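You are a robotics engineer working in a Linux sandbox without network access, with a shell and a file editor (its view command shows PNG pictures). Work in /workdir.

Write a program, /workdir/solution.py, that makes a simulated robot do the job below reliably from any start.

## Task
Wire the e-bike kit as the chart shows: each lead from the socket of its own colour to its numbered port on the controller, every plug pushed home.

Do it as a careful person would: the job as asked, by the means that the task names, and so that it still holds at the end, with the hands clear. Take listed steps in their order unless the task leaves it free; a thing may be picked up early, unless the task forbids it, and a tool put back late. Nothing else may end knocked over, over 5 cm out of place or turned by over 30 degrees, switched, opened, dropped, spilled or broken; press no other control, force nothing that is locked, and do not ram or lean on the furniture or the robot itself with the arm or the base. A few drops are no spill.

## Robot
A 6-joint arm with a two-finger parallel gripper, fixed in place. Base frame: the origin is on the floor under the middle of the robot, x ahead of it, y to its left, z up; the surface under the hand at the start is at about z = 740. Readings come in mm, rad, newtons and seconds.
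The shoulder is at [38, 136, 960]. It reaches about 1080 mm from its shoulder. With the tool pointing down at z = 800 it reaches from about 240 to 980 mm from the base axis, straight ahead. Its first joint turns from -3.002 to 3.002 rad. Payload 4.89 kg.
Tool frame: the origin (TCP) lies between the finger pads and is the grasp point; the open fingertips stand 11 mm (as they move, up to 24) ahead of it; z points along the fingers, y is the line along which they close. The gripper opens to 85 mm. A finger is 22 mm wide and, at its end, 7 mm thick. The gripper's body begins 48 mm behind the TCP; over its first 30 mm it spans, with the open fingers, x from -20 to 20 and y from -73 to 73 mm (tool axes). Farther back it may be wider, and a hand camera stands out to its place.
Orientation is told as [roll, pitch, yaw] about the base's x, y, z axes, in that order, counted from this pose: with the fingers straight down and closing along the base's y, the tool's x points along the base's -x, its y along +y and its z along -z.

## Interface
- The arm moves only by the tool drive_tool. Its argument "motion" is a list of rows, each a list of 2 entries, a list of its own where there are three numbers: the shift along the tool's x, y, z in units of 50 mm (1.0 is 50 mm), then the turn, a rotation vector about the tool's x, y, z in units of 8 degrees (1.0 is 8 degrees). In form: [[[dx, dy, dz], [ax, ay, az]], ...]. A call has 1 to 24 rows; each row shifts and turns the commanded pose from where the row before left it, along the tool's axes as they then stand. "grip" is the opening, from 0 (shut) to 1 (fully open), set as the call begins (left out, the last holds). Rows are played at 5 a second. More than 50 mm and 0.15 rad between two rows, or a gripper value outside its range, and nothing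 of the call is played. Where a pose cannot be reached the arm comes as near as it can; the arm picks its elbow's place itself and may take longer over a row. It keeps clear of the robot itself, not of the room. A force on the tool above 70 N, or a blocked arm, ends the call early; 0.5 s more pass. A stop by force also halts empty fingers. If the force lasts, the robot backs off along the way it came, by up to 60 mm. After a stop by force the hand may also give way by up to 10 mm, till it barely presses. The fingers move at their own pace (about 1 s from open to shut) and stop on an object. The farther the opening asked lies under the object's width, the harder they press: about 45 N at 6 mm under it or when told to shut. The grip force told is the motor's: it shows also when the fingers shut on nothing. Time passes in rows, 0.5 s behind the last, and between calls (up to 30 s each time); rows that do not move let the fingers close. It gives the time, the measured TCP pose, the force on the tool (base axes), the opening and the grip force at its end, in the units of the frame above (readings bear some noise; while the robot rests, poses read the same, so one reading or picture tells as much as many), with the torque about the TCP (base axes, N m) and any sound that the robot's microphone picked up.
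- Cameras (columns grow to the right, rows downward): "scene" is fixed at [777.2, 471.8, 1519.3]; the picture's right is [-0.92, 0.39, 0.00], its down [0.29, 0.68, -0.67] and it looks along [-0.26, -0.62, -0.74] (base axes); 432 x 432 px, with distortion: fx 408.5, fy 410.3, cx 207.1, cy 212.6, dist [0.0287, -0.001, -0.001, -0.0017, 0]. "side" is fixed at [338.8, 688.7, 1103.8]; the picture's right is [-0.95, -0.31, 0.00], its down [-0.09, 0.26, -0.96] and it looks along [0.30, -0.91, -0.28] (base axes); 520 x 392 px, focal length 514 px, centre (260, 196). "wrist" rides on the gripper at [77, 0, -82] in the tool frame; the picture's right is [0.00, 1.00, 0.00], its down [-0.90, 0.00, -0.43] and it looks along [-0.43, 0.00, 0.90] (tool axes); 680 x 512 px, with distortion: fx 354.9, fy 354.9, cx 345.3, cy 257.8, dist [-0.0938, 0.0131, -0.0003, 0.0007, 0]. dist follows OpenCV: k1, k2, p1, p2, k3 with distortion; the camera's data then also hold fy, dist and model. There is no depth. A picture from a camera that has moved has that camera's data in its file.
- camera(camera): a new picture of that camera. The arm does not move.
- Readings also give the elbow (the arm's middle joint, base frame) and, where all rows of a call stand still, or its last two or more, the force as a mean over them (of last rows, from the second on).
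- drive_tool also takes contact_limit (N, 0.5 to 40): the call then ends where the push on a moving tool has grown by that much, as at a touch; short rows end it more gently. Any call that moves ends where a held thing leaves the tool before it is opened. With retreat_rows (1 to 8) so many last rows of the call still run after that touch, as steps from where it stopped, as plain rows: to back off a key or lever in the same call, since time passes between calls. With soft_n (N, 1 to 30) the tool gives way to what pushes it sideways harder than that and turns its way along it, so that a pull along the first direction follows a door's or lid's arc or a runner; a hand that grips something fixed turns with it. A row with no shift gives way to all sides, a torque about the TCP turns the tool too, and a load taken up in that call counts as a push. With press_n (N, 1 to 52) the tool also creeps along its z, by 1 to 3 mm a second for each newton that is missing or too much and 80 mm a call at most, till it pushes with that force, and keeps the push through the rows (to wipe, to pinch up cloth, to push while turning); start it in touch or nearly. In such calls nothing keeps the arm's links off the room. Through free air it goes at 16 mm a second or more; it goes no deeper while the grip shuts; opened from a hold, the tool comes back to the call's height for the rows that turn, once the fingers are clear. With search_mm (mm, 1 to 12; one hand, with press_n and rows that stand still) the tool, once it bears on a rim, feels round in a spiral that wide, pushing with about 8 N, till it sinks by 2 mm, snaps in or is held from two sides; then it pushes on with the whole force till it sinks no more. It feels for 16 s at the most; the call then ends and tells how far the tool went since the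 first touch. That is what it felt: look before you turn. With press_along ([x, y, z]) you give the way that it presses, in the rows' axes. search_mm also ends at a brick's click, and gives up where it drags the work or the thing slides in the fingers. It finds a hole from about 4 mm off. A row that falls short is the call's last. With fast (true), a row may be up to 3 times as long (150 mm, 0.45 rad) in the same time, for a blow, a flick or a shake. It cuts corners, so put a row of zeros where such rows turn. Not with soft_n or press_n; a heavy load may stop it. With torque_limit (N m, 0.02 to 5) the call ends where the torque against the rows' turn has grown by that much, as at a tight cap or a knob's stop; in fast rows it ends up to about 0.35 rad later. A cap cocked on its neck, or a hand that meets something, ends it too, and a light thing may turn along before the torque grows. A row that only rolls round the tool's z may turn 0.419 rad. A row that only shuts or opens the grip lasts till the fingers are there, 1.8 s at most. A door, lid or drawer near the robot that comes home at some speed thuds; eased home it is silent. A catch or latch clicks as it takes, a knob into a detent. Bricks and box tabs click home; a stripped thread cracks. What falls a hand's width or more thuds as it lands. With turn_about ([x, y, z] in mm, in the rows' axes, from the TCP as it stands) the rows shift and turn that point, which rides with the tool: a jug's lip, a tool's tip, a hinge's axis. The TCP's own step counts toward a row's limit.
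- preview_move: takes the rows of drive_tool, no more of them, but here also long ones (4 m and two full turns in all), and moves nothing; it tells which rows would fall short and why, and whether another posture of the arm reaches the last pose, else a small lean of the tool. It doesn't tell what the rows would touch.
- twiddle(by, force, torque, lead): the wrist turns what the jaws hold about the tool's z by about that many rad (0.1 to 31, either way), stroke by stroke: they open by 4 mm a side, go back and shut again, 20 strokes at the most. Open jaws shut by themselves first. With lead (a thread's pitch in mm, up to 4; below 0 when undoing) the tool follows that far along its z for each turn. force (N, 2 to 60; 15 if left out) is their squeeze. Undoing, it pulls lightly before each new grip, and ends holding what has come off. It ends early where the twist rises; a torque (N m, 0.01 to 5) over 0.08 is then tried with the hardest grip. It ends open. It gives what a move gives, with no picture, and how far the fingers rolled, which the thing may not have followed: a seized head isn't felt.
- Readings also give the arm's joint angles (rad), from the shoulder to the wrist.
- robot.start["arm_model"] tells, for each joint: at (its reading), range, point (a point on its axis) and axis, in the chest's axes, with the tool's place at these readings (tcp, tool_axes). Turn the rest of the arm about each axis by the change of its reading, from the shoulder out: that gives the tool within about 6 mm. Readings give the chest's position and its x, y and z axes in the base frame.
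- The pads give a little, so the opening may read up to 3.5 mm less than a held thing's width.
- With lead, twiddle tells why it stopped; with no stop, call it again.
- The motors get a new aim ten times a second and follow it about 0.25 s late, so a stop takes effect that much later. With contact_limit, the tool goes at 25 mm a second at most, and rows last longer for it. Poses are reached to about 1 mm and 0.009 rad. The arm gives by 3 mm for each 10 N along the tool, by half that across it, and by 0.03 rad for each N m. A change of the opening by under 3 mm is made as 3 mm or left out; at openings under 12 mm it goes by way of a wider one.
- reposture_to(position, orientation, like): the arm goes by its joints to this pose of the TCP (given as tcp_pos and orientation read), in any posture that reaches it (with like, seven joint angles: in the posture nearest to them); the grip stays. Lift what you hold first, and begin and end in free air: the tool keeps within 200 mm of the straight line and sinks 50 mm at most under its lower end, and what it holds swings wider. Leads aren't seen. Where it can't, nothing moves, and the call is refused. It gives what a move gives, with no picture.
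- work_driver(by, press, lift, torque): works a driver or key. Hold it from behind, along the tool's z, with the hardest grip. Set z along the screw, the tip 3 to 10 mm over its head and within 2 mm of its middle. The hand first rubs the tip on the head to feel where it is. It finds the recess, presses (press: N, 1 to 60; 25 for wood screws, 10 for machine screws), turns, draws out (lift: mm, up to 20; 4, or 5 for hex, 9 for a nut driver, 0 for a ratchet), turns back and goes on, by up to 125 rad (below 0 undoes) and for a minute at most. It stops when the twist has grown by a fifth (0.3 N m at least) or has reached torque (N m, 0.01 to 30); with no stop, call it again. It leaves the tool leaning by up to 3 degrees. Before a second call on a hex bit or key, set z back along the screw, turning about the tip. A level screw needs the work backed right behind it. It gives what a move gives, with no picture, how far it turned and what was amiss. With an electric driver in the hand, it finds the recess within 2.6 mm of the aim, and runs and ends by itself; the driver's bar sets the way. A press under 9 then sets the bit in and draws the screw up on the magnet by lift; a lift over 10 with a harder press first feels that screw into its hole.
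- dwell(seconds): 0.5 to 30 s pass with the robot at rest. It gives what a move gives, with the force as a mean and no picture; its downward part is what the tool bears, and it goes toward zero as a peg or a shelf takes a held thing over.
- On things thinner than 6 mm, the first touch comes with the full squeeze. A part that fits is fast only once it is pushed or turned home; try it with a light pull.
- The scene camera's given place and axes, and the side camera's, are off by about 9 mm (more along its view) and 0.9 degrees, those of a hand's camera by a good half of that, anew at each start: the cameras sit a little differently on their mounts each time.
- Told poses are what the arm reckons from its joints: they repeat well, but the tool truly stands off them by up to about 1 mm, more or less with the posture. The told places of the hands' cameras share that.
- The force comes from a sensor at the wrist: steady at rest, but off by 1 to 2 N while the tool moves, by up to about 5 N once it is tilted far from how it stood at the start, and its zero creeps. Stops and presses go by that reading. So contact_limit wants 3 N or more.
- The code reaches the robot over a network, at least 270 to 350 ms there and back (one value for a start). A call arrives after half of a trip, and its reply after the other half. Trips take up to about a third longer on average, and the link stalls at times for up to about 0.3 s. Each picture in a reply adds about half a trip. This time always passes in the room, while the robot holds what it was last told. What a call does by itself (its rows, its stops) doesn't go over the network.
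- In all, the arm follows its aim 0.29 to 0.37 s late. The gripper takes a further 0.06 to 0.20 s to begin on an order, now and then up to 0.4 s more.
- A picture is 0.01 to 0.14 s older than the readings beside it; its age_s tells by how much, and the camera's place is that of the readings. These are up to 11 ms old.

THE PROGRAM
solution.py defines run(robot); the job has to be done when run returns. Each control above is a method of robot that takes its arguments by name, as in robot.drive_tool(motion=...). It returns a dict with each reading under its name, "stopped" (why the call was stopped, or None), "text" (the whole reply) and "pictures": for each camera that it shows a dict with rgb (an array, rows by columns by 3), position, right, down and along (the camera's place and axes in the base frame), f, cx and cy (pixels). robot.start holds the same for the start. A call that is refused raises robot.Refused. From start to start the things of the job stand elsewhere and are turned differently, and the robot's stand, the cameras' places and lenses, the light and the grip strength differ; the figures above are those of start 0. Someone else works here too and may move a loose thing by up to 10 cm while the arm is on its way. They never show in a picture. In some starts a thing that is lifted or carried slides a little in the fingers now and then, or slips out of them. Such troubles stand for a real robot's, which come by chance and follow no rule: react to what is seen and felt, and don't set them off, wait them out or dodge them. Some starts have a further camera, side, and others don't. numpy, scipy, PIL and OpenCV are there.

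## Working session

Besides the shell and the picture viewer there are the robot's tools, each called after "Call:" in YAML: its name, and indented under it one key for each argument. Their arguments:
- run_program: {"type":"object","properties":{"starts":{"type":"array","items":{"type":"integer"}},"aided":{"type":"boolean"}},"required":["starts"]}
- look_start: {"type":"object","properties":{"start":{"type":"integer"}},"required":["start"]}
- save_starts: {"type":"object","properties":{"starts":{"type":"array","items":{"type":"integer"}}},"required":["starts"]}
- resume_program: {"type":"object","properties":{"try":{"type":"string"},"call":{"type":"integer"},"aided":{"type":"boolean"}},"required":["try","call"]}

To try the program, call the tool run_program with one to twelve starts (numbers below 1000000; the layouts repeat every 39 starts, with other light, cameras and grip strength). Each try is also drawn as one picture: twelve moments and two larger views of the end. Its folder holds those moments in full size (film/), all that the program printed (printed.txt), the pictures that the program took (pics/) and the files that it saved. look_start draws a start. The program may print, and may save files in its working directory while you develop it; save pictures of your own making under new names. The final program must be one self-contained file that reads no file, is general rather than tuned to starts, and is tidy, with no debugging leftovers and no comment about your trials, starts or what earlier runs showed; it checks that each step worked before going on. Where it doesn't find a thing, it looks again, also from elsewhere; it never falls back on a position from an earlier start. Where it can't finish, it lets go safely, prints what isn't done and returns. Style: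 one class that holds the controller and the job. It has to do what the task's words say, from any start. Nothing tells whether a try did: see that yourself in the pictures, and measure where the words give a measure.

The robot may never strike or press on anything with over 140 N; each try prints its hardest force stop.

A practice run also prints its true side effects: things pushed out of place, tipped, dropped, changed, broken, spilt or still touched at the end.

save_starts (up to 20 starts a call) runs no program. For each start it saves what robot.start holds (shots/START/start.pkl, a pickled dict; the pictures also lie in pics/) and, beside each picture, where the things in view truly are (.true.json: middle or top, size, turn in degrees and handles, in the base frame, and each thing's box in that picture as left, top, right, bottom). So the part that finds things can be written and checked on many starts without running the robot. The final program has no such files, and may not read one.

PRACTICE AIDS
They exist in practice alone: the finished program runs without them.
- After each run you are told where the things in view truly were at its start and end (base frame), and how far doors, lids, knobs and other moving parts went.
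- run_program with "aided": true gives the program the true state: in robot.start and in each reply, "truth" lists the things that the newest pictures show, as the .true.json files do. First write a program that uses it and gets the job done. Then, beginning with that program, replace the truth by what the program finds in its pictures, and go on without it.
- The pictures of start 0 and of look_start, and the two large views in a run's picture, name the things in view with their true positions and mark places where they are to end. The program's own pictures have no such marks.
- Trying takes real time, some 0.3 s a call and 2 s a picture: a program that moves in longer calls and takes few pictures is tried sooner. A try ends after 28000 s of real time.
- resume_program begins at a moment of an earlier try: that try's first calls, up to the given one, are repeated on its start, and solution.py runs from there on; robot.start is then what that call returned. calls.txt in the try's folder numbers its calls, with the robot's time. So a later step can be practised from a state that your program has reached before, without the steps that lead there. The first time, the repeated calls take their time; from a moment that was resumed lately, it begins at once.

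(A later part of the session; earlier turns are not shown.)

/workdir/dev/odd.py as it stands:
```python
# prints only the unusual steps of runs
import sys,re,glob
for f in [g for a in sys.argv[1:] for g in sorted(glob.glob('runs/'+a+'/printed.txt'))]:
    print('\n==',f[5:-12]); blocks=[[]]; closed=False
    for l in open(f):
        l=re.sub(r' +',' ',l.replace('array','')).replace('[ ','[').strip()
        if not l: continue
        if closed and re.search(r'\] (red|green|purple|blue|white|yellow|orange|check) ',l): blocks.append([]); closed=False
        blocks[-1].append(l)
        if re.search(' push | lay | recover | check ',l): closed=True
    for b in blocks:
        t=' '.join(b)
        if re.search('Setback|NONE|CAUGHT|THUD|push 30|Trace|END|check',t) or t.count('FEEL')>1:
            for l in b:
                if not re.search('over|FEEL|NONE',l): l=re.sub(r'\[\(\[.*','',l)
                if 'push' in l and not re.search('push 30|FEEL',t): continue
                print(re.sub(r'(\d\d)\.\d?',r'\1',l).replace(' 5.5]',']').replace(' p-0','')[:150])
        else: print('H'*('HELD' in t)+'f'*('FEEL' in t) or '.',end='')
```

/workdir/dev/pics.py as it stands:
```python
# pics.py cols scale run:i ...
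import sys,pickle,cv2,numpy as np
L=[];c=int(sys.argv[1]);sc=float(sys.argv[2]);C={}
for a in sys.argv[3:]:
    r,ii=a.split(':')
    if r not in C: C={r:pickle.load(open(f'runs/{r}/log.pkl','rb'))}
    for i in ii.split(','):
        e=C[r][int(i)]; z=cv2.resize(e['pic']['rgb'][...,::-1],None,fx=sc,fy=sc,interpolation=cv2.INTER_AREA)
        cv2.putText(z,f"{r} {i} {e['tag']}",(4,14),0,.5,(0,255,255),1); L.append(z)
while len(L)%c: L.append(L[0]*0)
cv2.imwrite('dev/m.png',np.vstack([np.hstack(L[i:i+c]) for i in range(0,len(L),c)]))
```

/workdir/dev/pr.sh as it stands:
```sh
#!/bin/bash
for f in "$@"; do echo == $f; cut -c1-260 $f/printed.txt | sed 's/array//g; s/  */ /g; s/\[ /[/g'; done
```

Call:
run_program:
  starts: [43,42,41,56]
  aided: true

```text
start 43: the program ran to its end; ended at 2220 s after 927 calls; force stops 0; side effects: none; picture: runs/020_start43/film.png
truly, at the start (base frame, mm): red lead middle [449.0, -367.0, 743.0]; red plug middle [397.0, -284.0, 746.0], turned 21.0 degrees; red plug middle [435.0, -270.0, 746.0], turned 21.0 degrees; green lead middle [593.0, 284.0, 743.0]; green plug middle [574.0, 189.0, 746.0], turned 1.0 degrees; green plug middle [614.0, 189.0, 746.0], turned 1.0 degrees; purple lead middle [668.0, -452.0, 743.0]; purple plug middle [700.0, -360.0, 746.0], turned -30.0 degrees; purple plug middle [735.0, -381.0, 746.0], turned -30.0 degrees; blue lead middle [475.0, 253.0, 743.0]; blue plug middle [419.0, 174.0, 746.0], turned -23.0 degrees; blue plug middle [455.0, 158.0, 746.0], turned -23.0 degrees; white lead middle [847.0, 302.0, 743.0]; white plug middle [792.0, 222.0, 746.0], turned -22.0 degrees; white plug middle [829.0, 207.0, 746.0], turned -22.0 degrees; yellow lead middle [703.0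, 267.0, 743.0]
truly, at the end (base frame, mm): red lead middle [621.0, 14.0, 816.0]; red plug middle [642.0, 76.0, 788.0], turned -117.0 degrees; red plug middle [538.0, -47.0, 801.0], turned -169.0 degrees; green lead middle [353.0, -442.0, 747.0]; green plug middle [439.0, -389.0, 751.0], turned 17.0 degrees; green plug middle [322.0, -331.0, 746.0], turned 167.0 degrees; purple lead middle [581.0, -30.0, 848.0]; purple plug middle [642.0, -28.0, 788.0], turned 126.0 degrees; purple plug middle [537.0, -112.0, 800.0], turned -9.0 degrees; blue lead middle [628.0, -25.0, 840.0]; blue plug middle [537.0, -16.0, 800.0], turned 171.0 degrees; blue plug middle [642.0, -80.0, 788.0], turned -170.0 degrees; white lead middle [583.0, -119.0, 847.0]; white plug middle [642.0, -132.0, 788.0], turned -97.0 degrees; white plug middle [537.0, -176.0, 800.0], turned -169.0 degrees; yellow lead middle [615.0, -113.0, 864.0]

start 42: the program ran to its end; ended at 1963 s after 953 calls; force stops 0; side effects: none; picture: runs/020_start42/film.png
truly, at the start (base frame, mm): red lead middle [591.0, -522.0, 743.0]; red plug middle [563.0, -428.0, 746.0], turned 5.0 degrees; red plug middle [603.0, -425.0, 746.0], turned 5.0 degrees; green lead middle [644.0, 163.0, 743.0]; green plug middle [626.0, 67.0, 746.0], turned 2.0 degrees; green plug middle [666.0, 69.0, 746.0], turned 2.0 degrees; purple lead middle [743.0, -507.0, 743.0]; purple plug middle [717.0, -414.0, 746.0], turned 4.0 degrees; purple plug middle [757.0, -411.0, 746.0], turned 5.0 degrees; blue lead middle [408.0, 176.0, 743.0]; blue plug middle [439.0, 84.0, 746.0], turned 31.0 degrees; blue plug middle [473.0, 104.0, 746.0], turned 31.0 degrees; white lead middle [830.0, 172.0, 743.0];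 white plug middle [850.0, 77.0, 746.0], turned 24.0 degrees; white plug middle [887.0, 93.0, 746.0], turned 25.0 degrees; yellow lead middle [711.0, 215.0, 743.0]
truly, at the end (base frame, mm): red lead middle [744.0, 12.0, 791.0]; red plug middle [727.0, -86.0, 764.0], turned 107.0 degrees; red plug middle [692.0, -24.0, 788.0], turned 21.0 degrees; green lead middle [639.0, -37.0, 838.0]; green plug middle [587.0, -84.0, 800.0], turned -37.0 degrees; green plug middle [692.0, -76.0, 788.0], turned -9.0 degrees; purple lead middle [626.0, -145.0, 817.0]; purple plug middle [692.0, -128.0, 788.0], turned -172.0 degrees; purple plug middle [587.0, -212.0, 800.0], turned 124.0 degrees; blue lead middle [656.0, -105.0, 856.0]; blue plug middle [587.0, -116.0, 800.0], turned -63.0 degrees; blue plug middle [692.0, -180.0, 788.0], turned -85.0 degrees; white lead middle [644.0, -227.0, 826.0]; white plug middle [692.0, -231.0, 788.0], turned -106.0 degrees; white plug middle [587.0, -276.0, 800.0], turned -169.0 degrees; yellow lead middle [644.0, -254.0, 820.0]

start 41: the program ran to its end; ended at 2256 s after 1035 calls; force stops 0; side effects: none; picture: runs/020_start41/film.png
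truly, at the start (base frame, mm): red lead middle [632.0, -515.0, 743.0]; red plug middle [607.0, -420.0, 746.0], turned 8.0 degrees; red plug middle [638.0, -422.0, 746.0], turned 9.0 degrees; green lead middle [688.0, 248.0, 743.0]; green plug middle [674.0, 151.0, 746.0], turned 4.0 degrees; green plug middle [714.0, 154.0, 746.0], turned 4.0 degrees; purple lead middle [791.0, -494.0, 743.0]; purple plug middle [761.0, -401.0, 746.0], turned 7.0 degrees; purple plug middle [801.0, -397.0, 746.0], turned 7.0 degrees; blue lead middle [557.0, 251.0, 743.0]; blue plug middle [536.0, 156.0, 746.0], turned 0.0 degrees; blue plug middle [576.0, 156.0, 746.0], turned 0.0 degrees; white lead middle [877.0, 216.0, 743.0]; white plug middle [858.0, 121.0, 746.0], turned 1.0 degrees; white plug middle [898.0, 121.0, 746.0], turned 1.0 degrees; yellow lead middle [793.0, 230.0, 743.0]
truly, at the end (base frame, mm): red lead middle [723.0, -43.0, 809.0]; red plug middle [638.0, -98.0, 800.0], turned 10.0 degrees; red plug middle [742.0, 26.0, 789.0], turned 57.0 degrees; green lead middle [707.0, -48.0, 806.0]; green plug middle [637.0, -34.0, 800.0], turned 170.0 degrees; green plug middle [673.0, -49.0, 758.0], turned -177.0 degrees; purple lead middle [681.0, -88.0, 864.0]; purple plug middle [742.0, -78.0, 788.0], turned 127.0 degrees; purple plug middle [637.0, -162.0, 800.0], turned -11.0 degrees; blue lead middle [622.0, -140.0, 817.0]; blue plug middle [527.0, -131.0, 747.0], turned 79.0 degrees; blue plug middle [637.0, -66.0, 800.0], turned 51.0 degrees; white lead middle [674.0, -169.0, 835.0]; white plug middle [742.0, -182.0, 788.0], turned -125.0 degrees; white plug middle [637.0, -226.0, 800.0], turned 47.0 degrees; yellow lead middle [717.0, -158.0, 864.0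]

start 56: the program ran to its end; ended at 2206 s after 986 calls; force stops 0; side effects: none; picture: runs/020_start56/film.png
truly, at the start (base frame, mm): red lead middle [550.0, -301.0, 743.0]; red plug middle [541.0, -204.0, 746.0], turned -6.0 degrees; red plug middle [581.0, -209.0, 746.0], turned -6.0 degrees; green lead middle [742.0, 275.0, 743.0]; green plug middle [734.0, 178.0, 746.0], turned 7.0 degrees; green plug middle [773.0, 183.0, 746.0], turned 8.0 degrees; purple lead middle [869.0, -451.0, 743.0]; purple plug middle [869.0, -354.0, 746.0], turned -11.0 degrees; purple plug middle [908.0, -362.0, 746.0], turned -11.0 degrees; blue lead middle [671.0, 251.0, 743.0]; blue plug middle [651.0, 156.0, 746.0], turned 2.0 degrees; blue plug middle [691.0, 157.0, 746.0], turned 1.0 degrees; white lead middle [930.0, 273.0, 743.0]; white plug middle [889.0, 185.0, 746.0], turned -13.0 degrees; white plug middle [928.0, 176.0, 746.0], turned -13.0 degrees; yellow lead middle [839.0, 294.0, 743.0]
truly, at the end (base frame, mm): red lead middle [719.0, 46.0, 847.0]; red plug middle [792.0, 76.0, 788.0], turned 125.0 degrees; red plug middle [687.0, -48.0, 800.0], turned -9.0 degrees; green lead middle [751.0, 57.0, 868.0]; green plug middle [687.0, 16.0, 800.0], turned 171.0 degrees; green plug middle [792.0, 24.0, 788.0], turned -96.0 degrees; purple lead middle [752.0, -55.0, 803.0]; purple plug middle [687.0, -112.0, 800.0], turned -10.0 degrees; blue lead middle [671.0, 251.0, 743.0]; blue plug middle [653.0, 156.0, 746.0], turned 2.0 degrees; blue plug middle [691.0, 157.0, 746.0], turned 1.0 degrees; white lead middle [930.0, 273.0, 743.0]; white plug middle [889.0, 185.0, 746.0], turned -13.0 degrees; white plug middle [928.0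, 176.0, 746.0], turned -13.0 degrees; yellow lead middle [839.0, 294.0, 743.0]; yellow plug middle [807.0, 202.0, 746.0], turned -6.0 degrees
```

```bash
cd /workdir; python3 dev/odd.py '020_*' | grep -v -E 'All seven|over |recover|left the fingers' | cut -c1-130 | head -150
```

```text
== 020_start41
[40 p7] [638 -129 741 -0. ] [-4. -0.2 -4.8] [2 0 4 1 6 3 5]
[62 p11] red [1.2 -293] h99 s1.00 c1 [-29 -291] h97 s1.00 c-1 21 
[78 p11] held [1.2 -302 75 86 40 0. ] [12 0. 36] 49 11 c 1
[98 p11] DROP (0, 0, 1, 0.9) [-34 35 95 170 -49 0. ] 0.0
H...[374 p32] green [-113 17 12] h178 p24 s0.93 c-1 0 
[390 p32] held [-107 17 81 178 23 0. ] [13 0. 36] 42 12 c 1
[404 p32] DROP (1, 1, 0, 0.95) [102 89 86 260 -42 0. ] 0.0
[424 p36] green [103 63 47] h47 p54 s0.94 c1 0 
[438 p38] green [103 62 48] h47 p52 s0.92 c1 0 
Setback: the fingers missed the plug.
[469 p41] green [86 70 25] h24 p31 s0.74 c1 0 
Setback: the fingers met something beside the plug.
[498 p44] green [44 75 22 ] h66 p26 s0.84 c1 0 
[508 p46] green [44 75 23 ] h66 p27 s0.79 c-1 0 
Setback: the fingers met something beside the plug.
[537 p49] green [37 77 26] h100 p-26 s0.80 c-1 0 
[548 p51] green NONE [([-1, 95, 59], 1), ([36, 79, 17], 90)]
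Setback: the lead is out of reach.
[567 p54] green NONE [([-1, 95, 59], 1), ([36, 79, 17], 90)]
[580 p56] green NONE [([-1, 95, 59], 1), ([36, 79, 17], 90)]
[589 p58] green NONE [([-1, 95, 59], 1), ([36, 79, 17], 90)]
[601 p60] green [38 81 28] h100 p-10 s0.70 c1 0 
[610 p62] green NONE [([-1, 95, 59], 1), ([36, 79, 17], 90)]
Setback: the lead is out of reach.
[630 p65] green NONE [([-1, 95, 59], 1), ([36, 79, 17], 90)]
[643 p67] green NONE [([-1, 95, 59], 1), ([36, 79, 17], 90)]
[651 p69] green NONE [([-1, 95, 59], 1), ([36, 79, 17], 90)]
[664 p71] green [38 81 25] h98 p-14 s0.71 c1 0 
[674 p73] green NONE [([-1, 95, 59], 1), ([36, 79, 17], 90)]
Setback: the lead is out of reach.
[694 p76] green NONE [([-1, 95, 59], 1), ([36, 79, 17], 90)]
[707 p78] green NONE [([-1, 95, 59], 1), ([36, 79, 17], 90)]
[715 p80] green NONE [([-1, 95, 59], 1), ([36, 79, 17], 90)]
[728 p82] green NONE [([-1, 95, 59], 1), ([36, 79, 17], 90)]
[745 p84] green [37 79 16] h100 p2 s0.77 c-1 0 
[764 p86] green NONE [([-1, 95, 59], 1), ([36, 79, 17], 90)]
Setback: the lead is out of reach.
[783 p89] green NONE [([-1, 95, 59], 1), ([36, 79, 17], 90)]
[797 p91] green NONE [([-1, 95, 59], 1), ([36, 79, 17], 90)]
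[805 p93] green NONE [([-1, 95, 59], 1), ([36, 79, 17], 90)]
[818 p95] green [38 81 25] h95 p-18 s0.67 c-1 0 
[828 p97] green NONE [([-1, 95, 59], 1), ([36, 79, 17], 90)]
Setback: the lead is out of reach.
..[960 p106] blue [-61 286] h-91 s0.99 c-1 [-101 286] h-91 s0.96 c1 21 
[976 p106] held [-101 302 72 269 55 -0. ] [8.8 0. 42] 34 11 c 1
[986 p106] THUD
[987 p106] DROP (3, 0, 0, 0.9) [-155 74 335 105 10 0. ] 0.0
[1022 p110] blue NONE [([-182, -21, 7], 98), ([-136, 77, 7], 84)]
[1044 p113] blue [-135 77] h125 s0.95 c1 [-180 -20] h-154 s0.90 c-1 14 
[1065 p113] held [-128 67 73 125 47 0.1] [11 0. 39] 42 12 c 1
HHHHHHH[1383 p130] blue [-118 -6.4] h-180 p-1 s0.97 c1 0 
[1399 p130] HELD [-115 -6.4 73 180 0. 0. ] [27 0. 18] 90 12 c 1
[1399 p130] lay [-125 -60]
Setback: the lead is not in sight.
[1511 p147] white [259 251] h-90 s0.84 c-1 [219 251] h-90 s0.83 c1 22 
[1527 p147] held [260 268 72 270 54 0.3] [9.3 0. 42] 35 11 c -1
[1546 p147] DROP (4, 0, 1, 0.7) [-68 -102 106 211 -35 0. ] 0.0
[1572 p151] white [-129 -47 11] h-75 p12 s0.77 c1 11 
[1590 p153] white [-168 -46] h-140 s0.85 c1 [-130 -48] h-74 s0.68 c-1 10 
[1606 p153] held [-134 -33 72 285 55 -0.1] [8.9 0. 42] 35 12 c -1
[1625 p154] push 16 True depth 5.7 [-0.1 -0.1] [0.5, 1.6, 1.0] False 
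[1627 p154] push 21 True depth 6.0 [-0.1 -0.2] [1.2, 1.3, 0.5] False 
[1630 p154] push 26 True depth 8.8 [0.3 -0.7] [0.8, 1.0, 1.8] False 
[1634 p154] push 30 True depth 13 [0.9 -0.1] [-0.6, 4.4, 4.3] False 
Setback: the plug did not go home.
[1636 p155] lay [-125 -60]
...[1877 p168] yellow [-159 -70 8. ] h-180 p14 s0.99 c1 0
[1893 p168] held [-146 -70 74 180 41 -0. ] [12 0. 41] 35 12 c 1
[1898 p168] THUD
[1900 p168] DROP (5, 1, 0, 0.3) [-42 -16 245 201 35 0. ] 0.0
[1925 p172] yellow NONE
[1935 p174] yellow [-71 -7.4 17 ] h131 p46 s0.98 c-1 0
[1948 p176] yellow [-70 -7.7 16] h132 p43 s0.99 c-1 0
[1967 p176] held [-69 -9.5 87 131 11 0. ] [12 0. 40] 35 12 c 1
[2010 p179] orange [87 -249] h89 s1.00 c1 [46 -261] h87 s0.99 c-1 20
[2026 p179] held [46 -270 75 86 40 -0.3] [13 0. 36] 50 11 c -1
[2048 p179] DROP (6, 0, 1, 0.85) [-49 -67 95 190 -50 0. ] 2.8
[2074 p183] orange [-112 14 10] h169 p23 s0.98 c-1 38
[2088 p185] orange [-108 -89 17] h-144 p49 s0.99 c-1 [-112 14 10 ] h169 p25 s0.98 c1 36
Setback: the fingers met something beside the plug.
H[2175 p190] orange [-92 -119] h-97 s0.94 c-1 [-190 -141] h-103 s0.74 c1 14
[2199 p190] held [-92 -106 74 274 46 -0.3] [12 0. 40] 43 11 c -1
[2218 p191] push 16 True depth 3.0 [-1.3 0.1] [-1.7, 0.1, 1.5] False
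[2220 p191] push 21 True depth 4.0 [-1.1 -0.4] [-1.4, 0.2, 1.4] False
[2222 p191] push 26 True depth 4.9 [-0.9 0. ] [-1.7, 0.0, 0.9] False
[2225 p191] push 30 True depth 6.5 [0.3 0. ] [0.4, 1.1, 0.7] False
Setback: the plug did not go home.
[2228 p192] lay [-125 -60]
Trace LIMIT
[2256 p192] END 10

== 020_start42
.[118 p14] red [-115 -54 11] h-179 p26 s1.00 c-1 0 
[133 p14] held [-106 -54 80 180 29 -0. ] [12 0. 40 ] 34 12 c 1
[145 p14] DROP (0, 1, 0, 0.8) [109 71 146 280 -34 0. ] 2.3
[158 p16] CAUGHT [113 108 167 280 -20 0.1] [-2.6, -0.9, -0.1]
.[229 p23] green [78 249] h-89 s0.94 c-1 [38 248] h-89 s0.93 c1 20 
[246 p23] held [38 265 72 270 54 -0. ] [9.6 0. 43] 35 11 c 1
[253 p23] THUD
[255 p23] DROP (1, 0, 0, 0.6) [-132 255 335 173 10 0. ] 0.0
[290 p27] green NONE [([8, 338, 6], 85), ([39, 335, 5], 93)]
[311 p30] green [37 335] h-50 s0.97 c-1 [7.7 338] h-102 s0.78 c1 [21 0] 17 
[328 p30] HELD [5.7 329 73 258 -0.3 0.3] [14 0. 18] 90 12 c 1
[328 p30] lay [-125 -60]
..[497 p40] purple [171 -232] h94 s1.00 c1 [131 -234] h94 s1.00 c-1 19 
[514 p40] held [159 -232 73 82 47 0.1] [11 0. 39] 42 11 c 1
[532 p40] DROP (2, 0, 1, 0.8) [-65 -27 99 162 -42 0. ] 0.0
..[700 p54] blue [-149 264] h-59 s1.00 c1 [-115 284] h-59 s0.99 c-1 19 
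[716 p54] held [-158 277 72 300 55 -0.2] [8.8 0. 42] 35 11 c 1
[730 p54] THUD
[732 p54] DROP (3, 0, 1, 0.2) [-128 65 191 90 7.5 0. ] 0.0
...[939 p69] white [-111 -16 12 ] h-173 p25 s0.91 c1 0 
[954 p69] held [-106 -15 81 186 22 0. ] [13 0. 37] 43 12 c -1
[961 p69] THUD
[962 p69] DROP (4, 1, 0, 0.4) [11 -106 253 251 29 0. ] 0.0
[988 p73] white NONE [([-54, -44, 20], 30), ([1, -96, 59], 0)]
[997 p75] white [-62 -45 17] h5 p67 s0.77 c-1 0 
[1017 p75] held [-56 -47 87 -4.2 -11 -9.9] [12 0. 41] 34 12 c -1
[1040 p76] push 16 True depth 15 [0.4 -1.3] [0.6, 2.0, 0.7] False 
[1042 p76] push 21 True depth 15 [0. -0.8] [0.7, 1.9, 1.0] False 
[1044 p76] push 26 True depth 15 [0.2 -0.8] [1.4, 1.7, 3.3] False 
[1047 p76] push 30 True depth 15 [0.2 -0.8] [1.0, 2.6, 3.5] False 
Setback: the plug did not go home.
[1050 p77] lay [-125 -60]
..[1207 p85] yellow [-163 -89 9.1] h-165 p13 s1.00 c1 0
[1222 p85] held [-151 -85 75 195 42 0. ] [11 0. 40] 34 11 c 1
[1232 p85] THUD
[1233 p85] DROP (5, 1, 0, 0.75) [98 -141 176 260 -34 0. ] 0.0
[1254 p89] yellow [84 -129 22 ] h-26 p11 s0.98 c1 0
[1269 p91] yellow [84 -129 21 ] h-25 p16 s0.94 c1 0
Setback: the fingers met something beside the plug.
[1297 p94] yellow [75 -114 19] h-36 p15 s0.92 c1 0
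[1314 p96] yellow [75 -115 20 ] h-37 p12 s0.82 c1 0
Setback: the fingers met something beside the plug.
[1332 p97] CAUGHT [73 -113 57 143 0.4 -0.3] [-4.2, 2.7, 7.1]
[1352 p99] yellow [96 -126 18] h-12 p-5 s0.97 c1 0
[1369 p101] yellow [96 -126 19] h-12 p-4 s0.88 c1 0
Setback: the lead is out of reach.
[1386 p104] yellow [96 -126 18] h-12 p-4 s0.89 c1 0
Setback: the lead is out of reach.
[1402 p107] yellow [96 -126 17] h-12 p-5 s0.89 c1 0
Setback: the lead is out of reach.
[1418 p110] yellow [96 -126 19] h-12 p-4 s0.89 c1 0
Setback: the lead is out of reach.
[1434 p113] yellow [96 -126 19] h-12 p-5 s0.88 c1 0
Setback: the lead is out of reach.
[1450 p116] yellow [96 -126 18] h-12 p-5 s0.88 c1 0
Setback: the lead is out of reach.
```

```bash
cd /workdir && python3 dev/odd.py '020_start43' | grep -v -E 'All seven|over |left the fingers|THUD' | cut -c1-140 | head -48; dev/pr.sh runs/019_start7777 | grep -B4 -A1 FEEL | cut -c1-170; dev/pr.sh runs/018_start32 | grep -B4 -A1 FEEL | cut -c1-170
```

```text
== 020_start43
[41 p7] [536 -80 740 -0.1] [1.4 1. 6.3] [2 0 4 1 6 3 5]
[63 p11] red [-102 -191] h110 s1.00 c1 [-139 -205] h110 s1.00 c-1 20 
[80 p11] held [-97 -205 72 110 55 -0.1] [8.6 0. 41] 35 11 c 1
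[86 p11] DROP (0, 0, 0, 0.25) [-97 -205 276 110 20 -0. ] 0.0
[118 p15] red NONE [([-143, -248, 6], 97), ([-126, -238, 5], 90)]
[140 p19] red [-126 -239] h110 s0.97 c1 [21 0] [-142 -248] h136 s0.96 c-1 [0 21] 13 
[162 p19] HELD [-82 -302 73 -39 0.1 0. ] [-105 0. 17] -90 3.3 c -1
[162 p19] lay [-125 -60]
HHHH[435 p29] red [-73 -106] h-70 s0.98 c-1 [0 21] [-95 -114] h-48 s0.97 c1 20 
Setback: the fingers met something beside the plug.
[470 p32] red [-95 -114] h-48 s0.99 c1 [-70 -104] h-68 s0.99 c-1 15 
Setback: the fingers met something beside the plug.
..[614 p41] green [36 269] h-90 s0.95 c1 [76 270] h-90 s0.95 c-1 20 
[631 p41] held [36 286 72 269 55 -0.4] [9.1 0. 43 ] 34 11 c 1
[649 p41] DROP (1, 0, 1, 0.6) [-74 106 110 126 -34 0. ] 0.0
[676 p45] green NONE [([-83, 64, 17], 43), ([-158, 3, 7], 81)]
[696 p48] green [-158 2.3] h145 s0.88 c-1 [-82 63 17] h128 p46 s1.00 c1 24 
[712 p48] HELD [-81 61 86 128 0. 0. ] [19 0. 36] 44 11 c 1
[712 p48] lay [-125 -60]
[744 p50] green [-87 -5.3 11] h90 p23 s1.00 c1 16 
[753 p52] green [-87 -6.1] h90 s0.92 c1 17 
[771 p52] held [-89 -18 73 78 47 -0.2] [10 0. 39] 42 11 c 1
[803 p53] stop [-25 101 77 173 -46 -2.4] aim [-18 99 80 169 -43 -0.1] 11 [-1.6, -11, 6.4]
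Setback: the arm fell short of its aim.
[805 p54] lay [-125 -60]
HHHHHHH.[1355 p79] purple [-113 -100 11] h175 p28 s1.00 c-1 0 
[1370 p79] held [-105 -101 80 174 27 0. ] [12 0. 40] 35 12 c 1
[1376 p79] DROP (2, 1, 0, 0.15) [-63 -45 208 174 37 0. ] 0.0
[1404 p83] purple NONE [([-62, -69, 18], 41), ([0, -31, 59], 1)]
[1414 p85] purple [-61 -70 18] h151 p48 s1.00 c-1 0 
[1428 p87] purple [-62 -70 18] h151 p49 s1.00 c-1 0 
[1448 p87] held [-62 -70 89 150 6.2 0. ] [12 0. 40 ] 35 12 c 1
.[1547 p93] blue [-157 -7.4 9.2] h-168 p14 s1.00 c1 0 
[1562 p93] held [-145 -4.9 76 191 41 -0. ] [12 0. 40] 35 11 c 1
[1571 p93] DROP (3, 1, 0, 0.55) [52 10 244 260 11 0. ] 0.0
[1593 p97] blue NONE [([0, 65, 59], 1), ([-82, 27, 10], 67)]
[1603 p99] blue [-82 26 10] h-136 p20 s0.99 c1 0 
[1613 p101] blue [-82 26 10] h-135 p23 s1.00 c1 0 
[1629 p101] held [-79 36 79 202 27 -26] [11 0. 41] 34 12 c 1
..[1783 p110] yellow [193 255] h-86 s0.97 c-1 [153 251] h-85 s0.96 c1 16
[1800 p110] held [152 267 72 274 55 0. ] [8.9 0. 42] 34 11 c 1
[1822 p110] DROP (5, 0, 1, 0.95) [-16 3. 94 170 -34 0. ] 11
[1828 p111] push 16 True depth -6.1 [0.6 -0.4] [-3.3, 1.2, 2.0] False
[1846 p111] FEEL 2.5 [-0.1 -3.4 2.1]
[1859 p111] FEEL 7 [3.9 3.6 11] it sank and bears agai
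[1859 p111] STOPTEXT stopped in row 5: it sank and bears again, or is held from two sides; the commanded pose is now the measured one {'stil
[578 p38] white [-122.3 -17.4 12.8] h-170 p24 s0.92 c1 0 [([-122, -17, 10], 66), ([-1, -95, 59], 1)]
[592 p38] held [-113.4 -15.9 81.7 189.5 30.6 -0. ] [11.8 0. 40.5] 34.9 12.0 c -1
[603 p39] over 11 280 [([104, -50, 66], 1), ([-1, -95, 59], 1)]
[608 p39] push 16 True depth 1.6 [0.2 0. ] [0.5, 1.4, -0.8] False [([105, -48, 57], 2), ([-1, -95, 59], 1)]
[626 p39] FEEL 2.5 [-0.5 5.7 5.7] [([105, -54, 52], 5), ([-1, -95, 59], 1)]
[630 p39] push 21 True depth 11.9 [0.6 -2.5] [1.5, 2.4, 1.5] True [([105, -53, 48], 5), ([-1, -95, 59], 1)]
[368 p28] green [-111.4 29.3 13.7] h176 p25 s0.97 c-1 0 [([1, 96, 59], 0), ([-112, 29, 11], 63)]
[382 p28] held [-106.2 28.9 82.7 175.7 22.1 -0. ] [14.6 0. 37.4] 43.4 12.6 c 1
[393 p29] over 8 260 [([1, 96, 59], 0), ([106, 106, 66], 2)]
[398 p29] push 16 True depth 0.3 [0.3 -0.6] [1.0, 0.6, 0.5] False [([1, 96, 59], 0), ([106, 105, 57], 3)]
[409 p29] FEEL 2.5 [1.1 1.4 6.3] it sank and bears agai [([1, 96, 59], 0), ([105, 104, 52], 3)]
[412 p29] push 21 True depth 11.6 [0.7 -0.6] [1.0, 1.6, 1.7] True [([1, 96, 59], 0), ([106, 103, 47], 1)]
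```

```bash
cd /workdir && dev/pr.sh runs/020_start43 | sed 's/\[(\[.*//' | grep -v -E ' lay |push|over' | sed -n '/^\[162 /,/^\[435 /p;/^\[80[0-9] /,/^\[13[0-9][0-9] /p' | cut -c1-130; python3 dev/pics.py 4 0.55 020_start43:19,21,23,25,46,48,53,54,56,58,60,62
```

```text
[162 p19] HELD [-82.1 -302.7 73.5 -39.4 0.1 0. ] [-105.1 0. 17.9] -90.1 3.3 c -1
[202 p21] red [-119.1 -126.3 5.5] h-92 p-0 s0.73 c1 [19 0] [-103. -121.3 5.5] h-67 p-0 s0.71 c-1 [0 18] 16 
[225 p21] HELD [-116.2 -53.5 73.6 84.7 0.2 -0.2] [-96.8 0. 17.5] -90.2 3.3 c 1
[265 p23] red [-105.4 6.4 5.5] h85 p-0 s0.80 c-1 [0 18] [-91.4 -2.9 5.5] h61 p-0 s0.77 c1 [17 0] 12 
[282 p23] HELD [-111. -77.5 73.7 86.8 -0.2 0.1] [108.2 0. 17.6] 90.2 2.0 c -1
[319 p25] red [-122.4 -120.6 5.5] h-88 p-0 s0.80 c1 [21 0] [-103.5 -115.6 5.5] h-57 p-0 s0.70 c-1 [0 21] 14 
[342 p25] HELD [-121.4 -50.4 73.8 80.9 0.3 0.2] [-93.5 0. 17.6] -90.2 2.4 c 1
[382 p27] red [-102.7 6.6 5.5] h86 p-0 s0.95 c-1 [0 21] [-85.3 -10.1 5.5] h48 p-0 s0.90 c1 [21 0] 13 
[399 p27] HELD [-102.4 14.9 73.5 86.4 0.1 -0.3] [15.6 0. 18.1] 89.9 11.2 c -1
[435 p29] red [-73.6 -106.1 5.5] h-70 p-0 s0.98 c-1 [0 21] [-95.2 -114.6 5.5] h-48 p-0 s0.97 c1 20 
[803 p53] stop [-25.8 101.2 77.7 173.8 -46.3 -2.4] aim [-18.2 99.7 80.9 169.8 -43.2 -0.1] 11.7 [-1.6, -11.2, 6.4]
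Setback: the arm fell short of its aim.
[841 p56] green [-105.8 -33.7 11.8] h121 p23 s0.98 c1 [-179.4 23.7 15.6] h146 p56 s0.82 c1 23 
[850 p58] green [-106.2 -33.8 10.9] h121 p21 s1.00 c1 18 
[870 p58] HELD [-104.8 -36.2 78.5 121.2 0. 0. ] [24.5 0. 26.9] 68.5 11.7 c 1
[902 p60] green [-150.5 102. 5.5] h56 p-0 s0.99 c-1 [-93.2 -3.8 10.9] h61 p22 s1.00 c1 22 
[911 p62] green [-151.4 101.1 5.5] h56 p-0 s0.97 c-1 [-94. -4.2 12.1] h61 p23 s0.98 c1 23 
[927 p62] HELD [-95.4 -6.7 79.8 61.1 0. 0. ] [25. 0. 26.7] 67.1 11.2 c 1
[957 p64] green [-208.7 100. 5.5] h82 p-0 s0.99 c-1 [2 0] [-93.8 -4.5 11.2] h63 p23 s1.00 c1 23 
[969 p66] green [-208.3 99.2 5.5] h82 p-0 s0.98 c-1 19 
[986 p66] HELD [-207.7 98.7 75.5 82.3 -14.1 -0.1] [28.6 0. 13.6] 104.1 11.2 c -1
[1032 p68] green [-91.5 -116.3 5.5] h-72 p-0 s0.97 c-1 [-173. -77.8 5.5] h-19 p-0 s0.93 c-1 18 
[1059 p68] HELD [-92.1 -112.7 73.6 287.8 0. 0. ] [27.6 0. 18.1] 90.0 12.1 c -1
[1099 p70] green [-92.2 -115. 5.5] h-67 p-0 s0.94 c-1 [-143.3 -76.1 5.5] h13 p-0 s0.91 c-1 16 
[1125 p70] HELD [-92.8 -111.9 73.3 293.4 -0.1 0.1] [27. 0. 18.1] 90.1 12.1 c -1
[1165 p72] green [-91.2 -114.1 5.5] h-73 p-0 s0.92 c-1 14 
[1191 p72] HELD [-92.2 -111.3 73.6 287.3 0.2 -0. ] [26.8 0. 18.2] 89.7 12.3 c -1
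[1231 p74] green [-92.9 -113.9 5.5] h-68 p-0 s0.92 c-1 [-141.7 -72. 5.5] h14 p-0 s0.90 c-1 14 
[1257 p74] HELD [-93.9 -112. 73.4 291.9 0. -0.2] [26.2 0. 18.2] 90.0 12.1 c -1
[1294 p76] purple [197.2 -301.3 5.5] h60 p-0 s1.00 c1 [162.9 -280.8 5.5] h59 p-0 s1.00 c-1 19 
[1311 p76] held [187.3 -313.1 71.9 47.5 55. -0.2] [8.5 0. 42.2] 35.0 11.7 c 1
```

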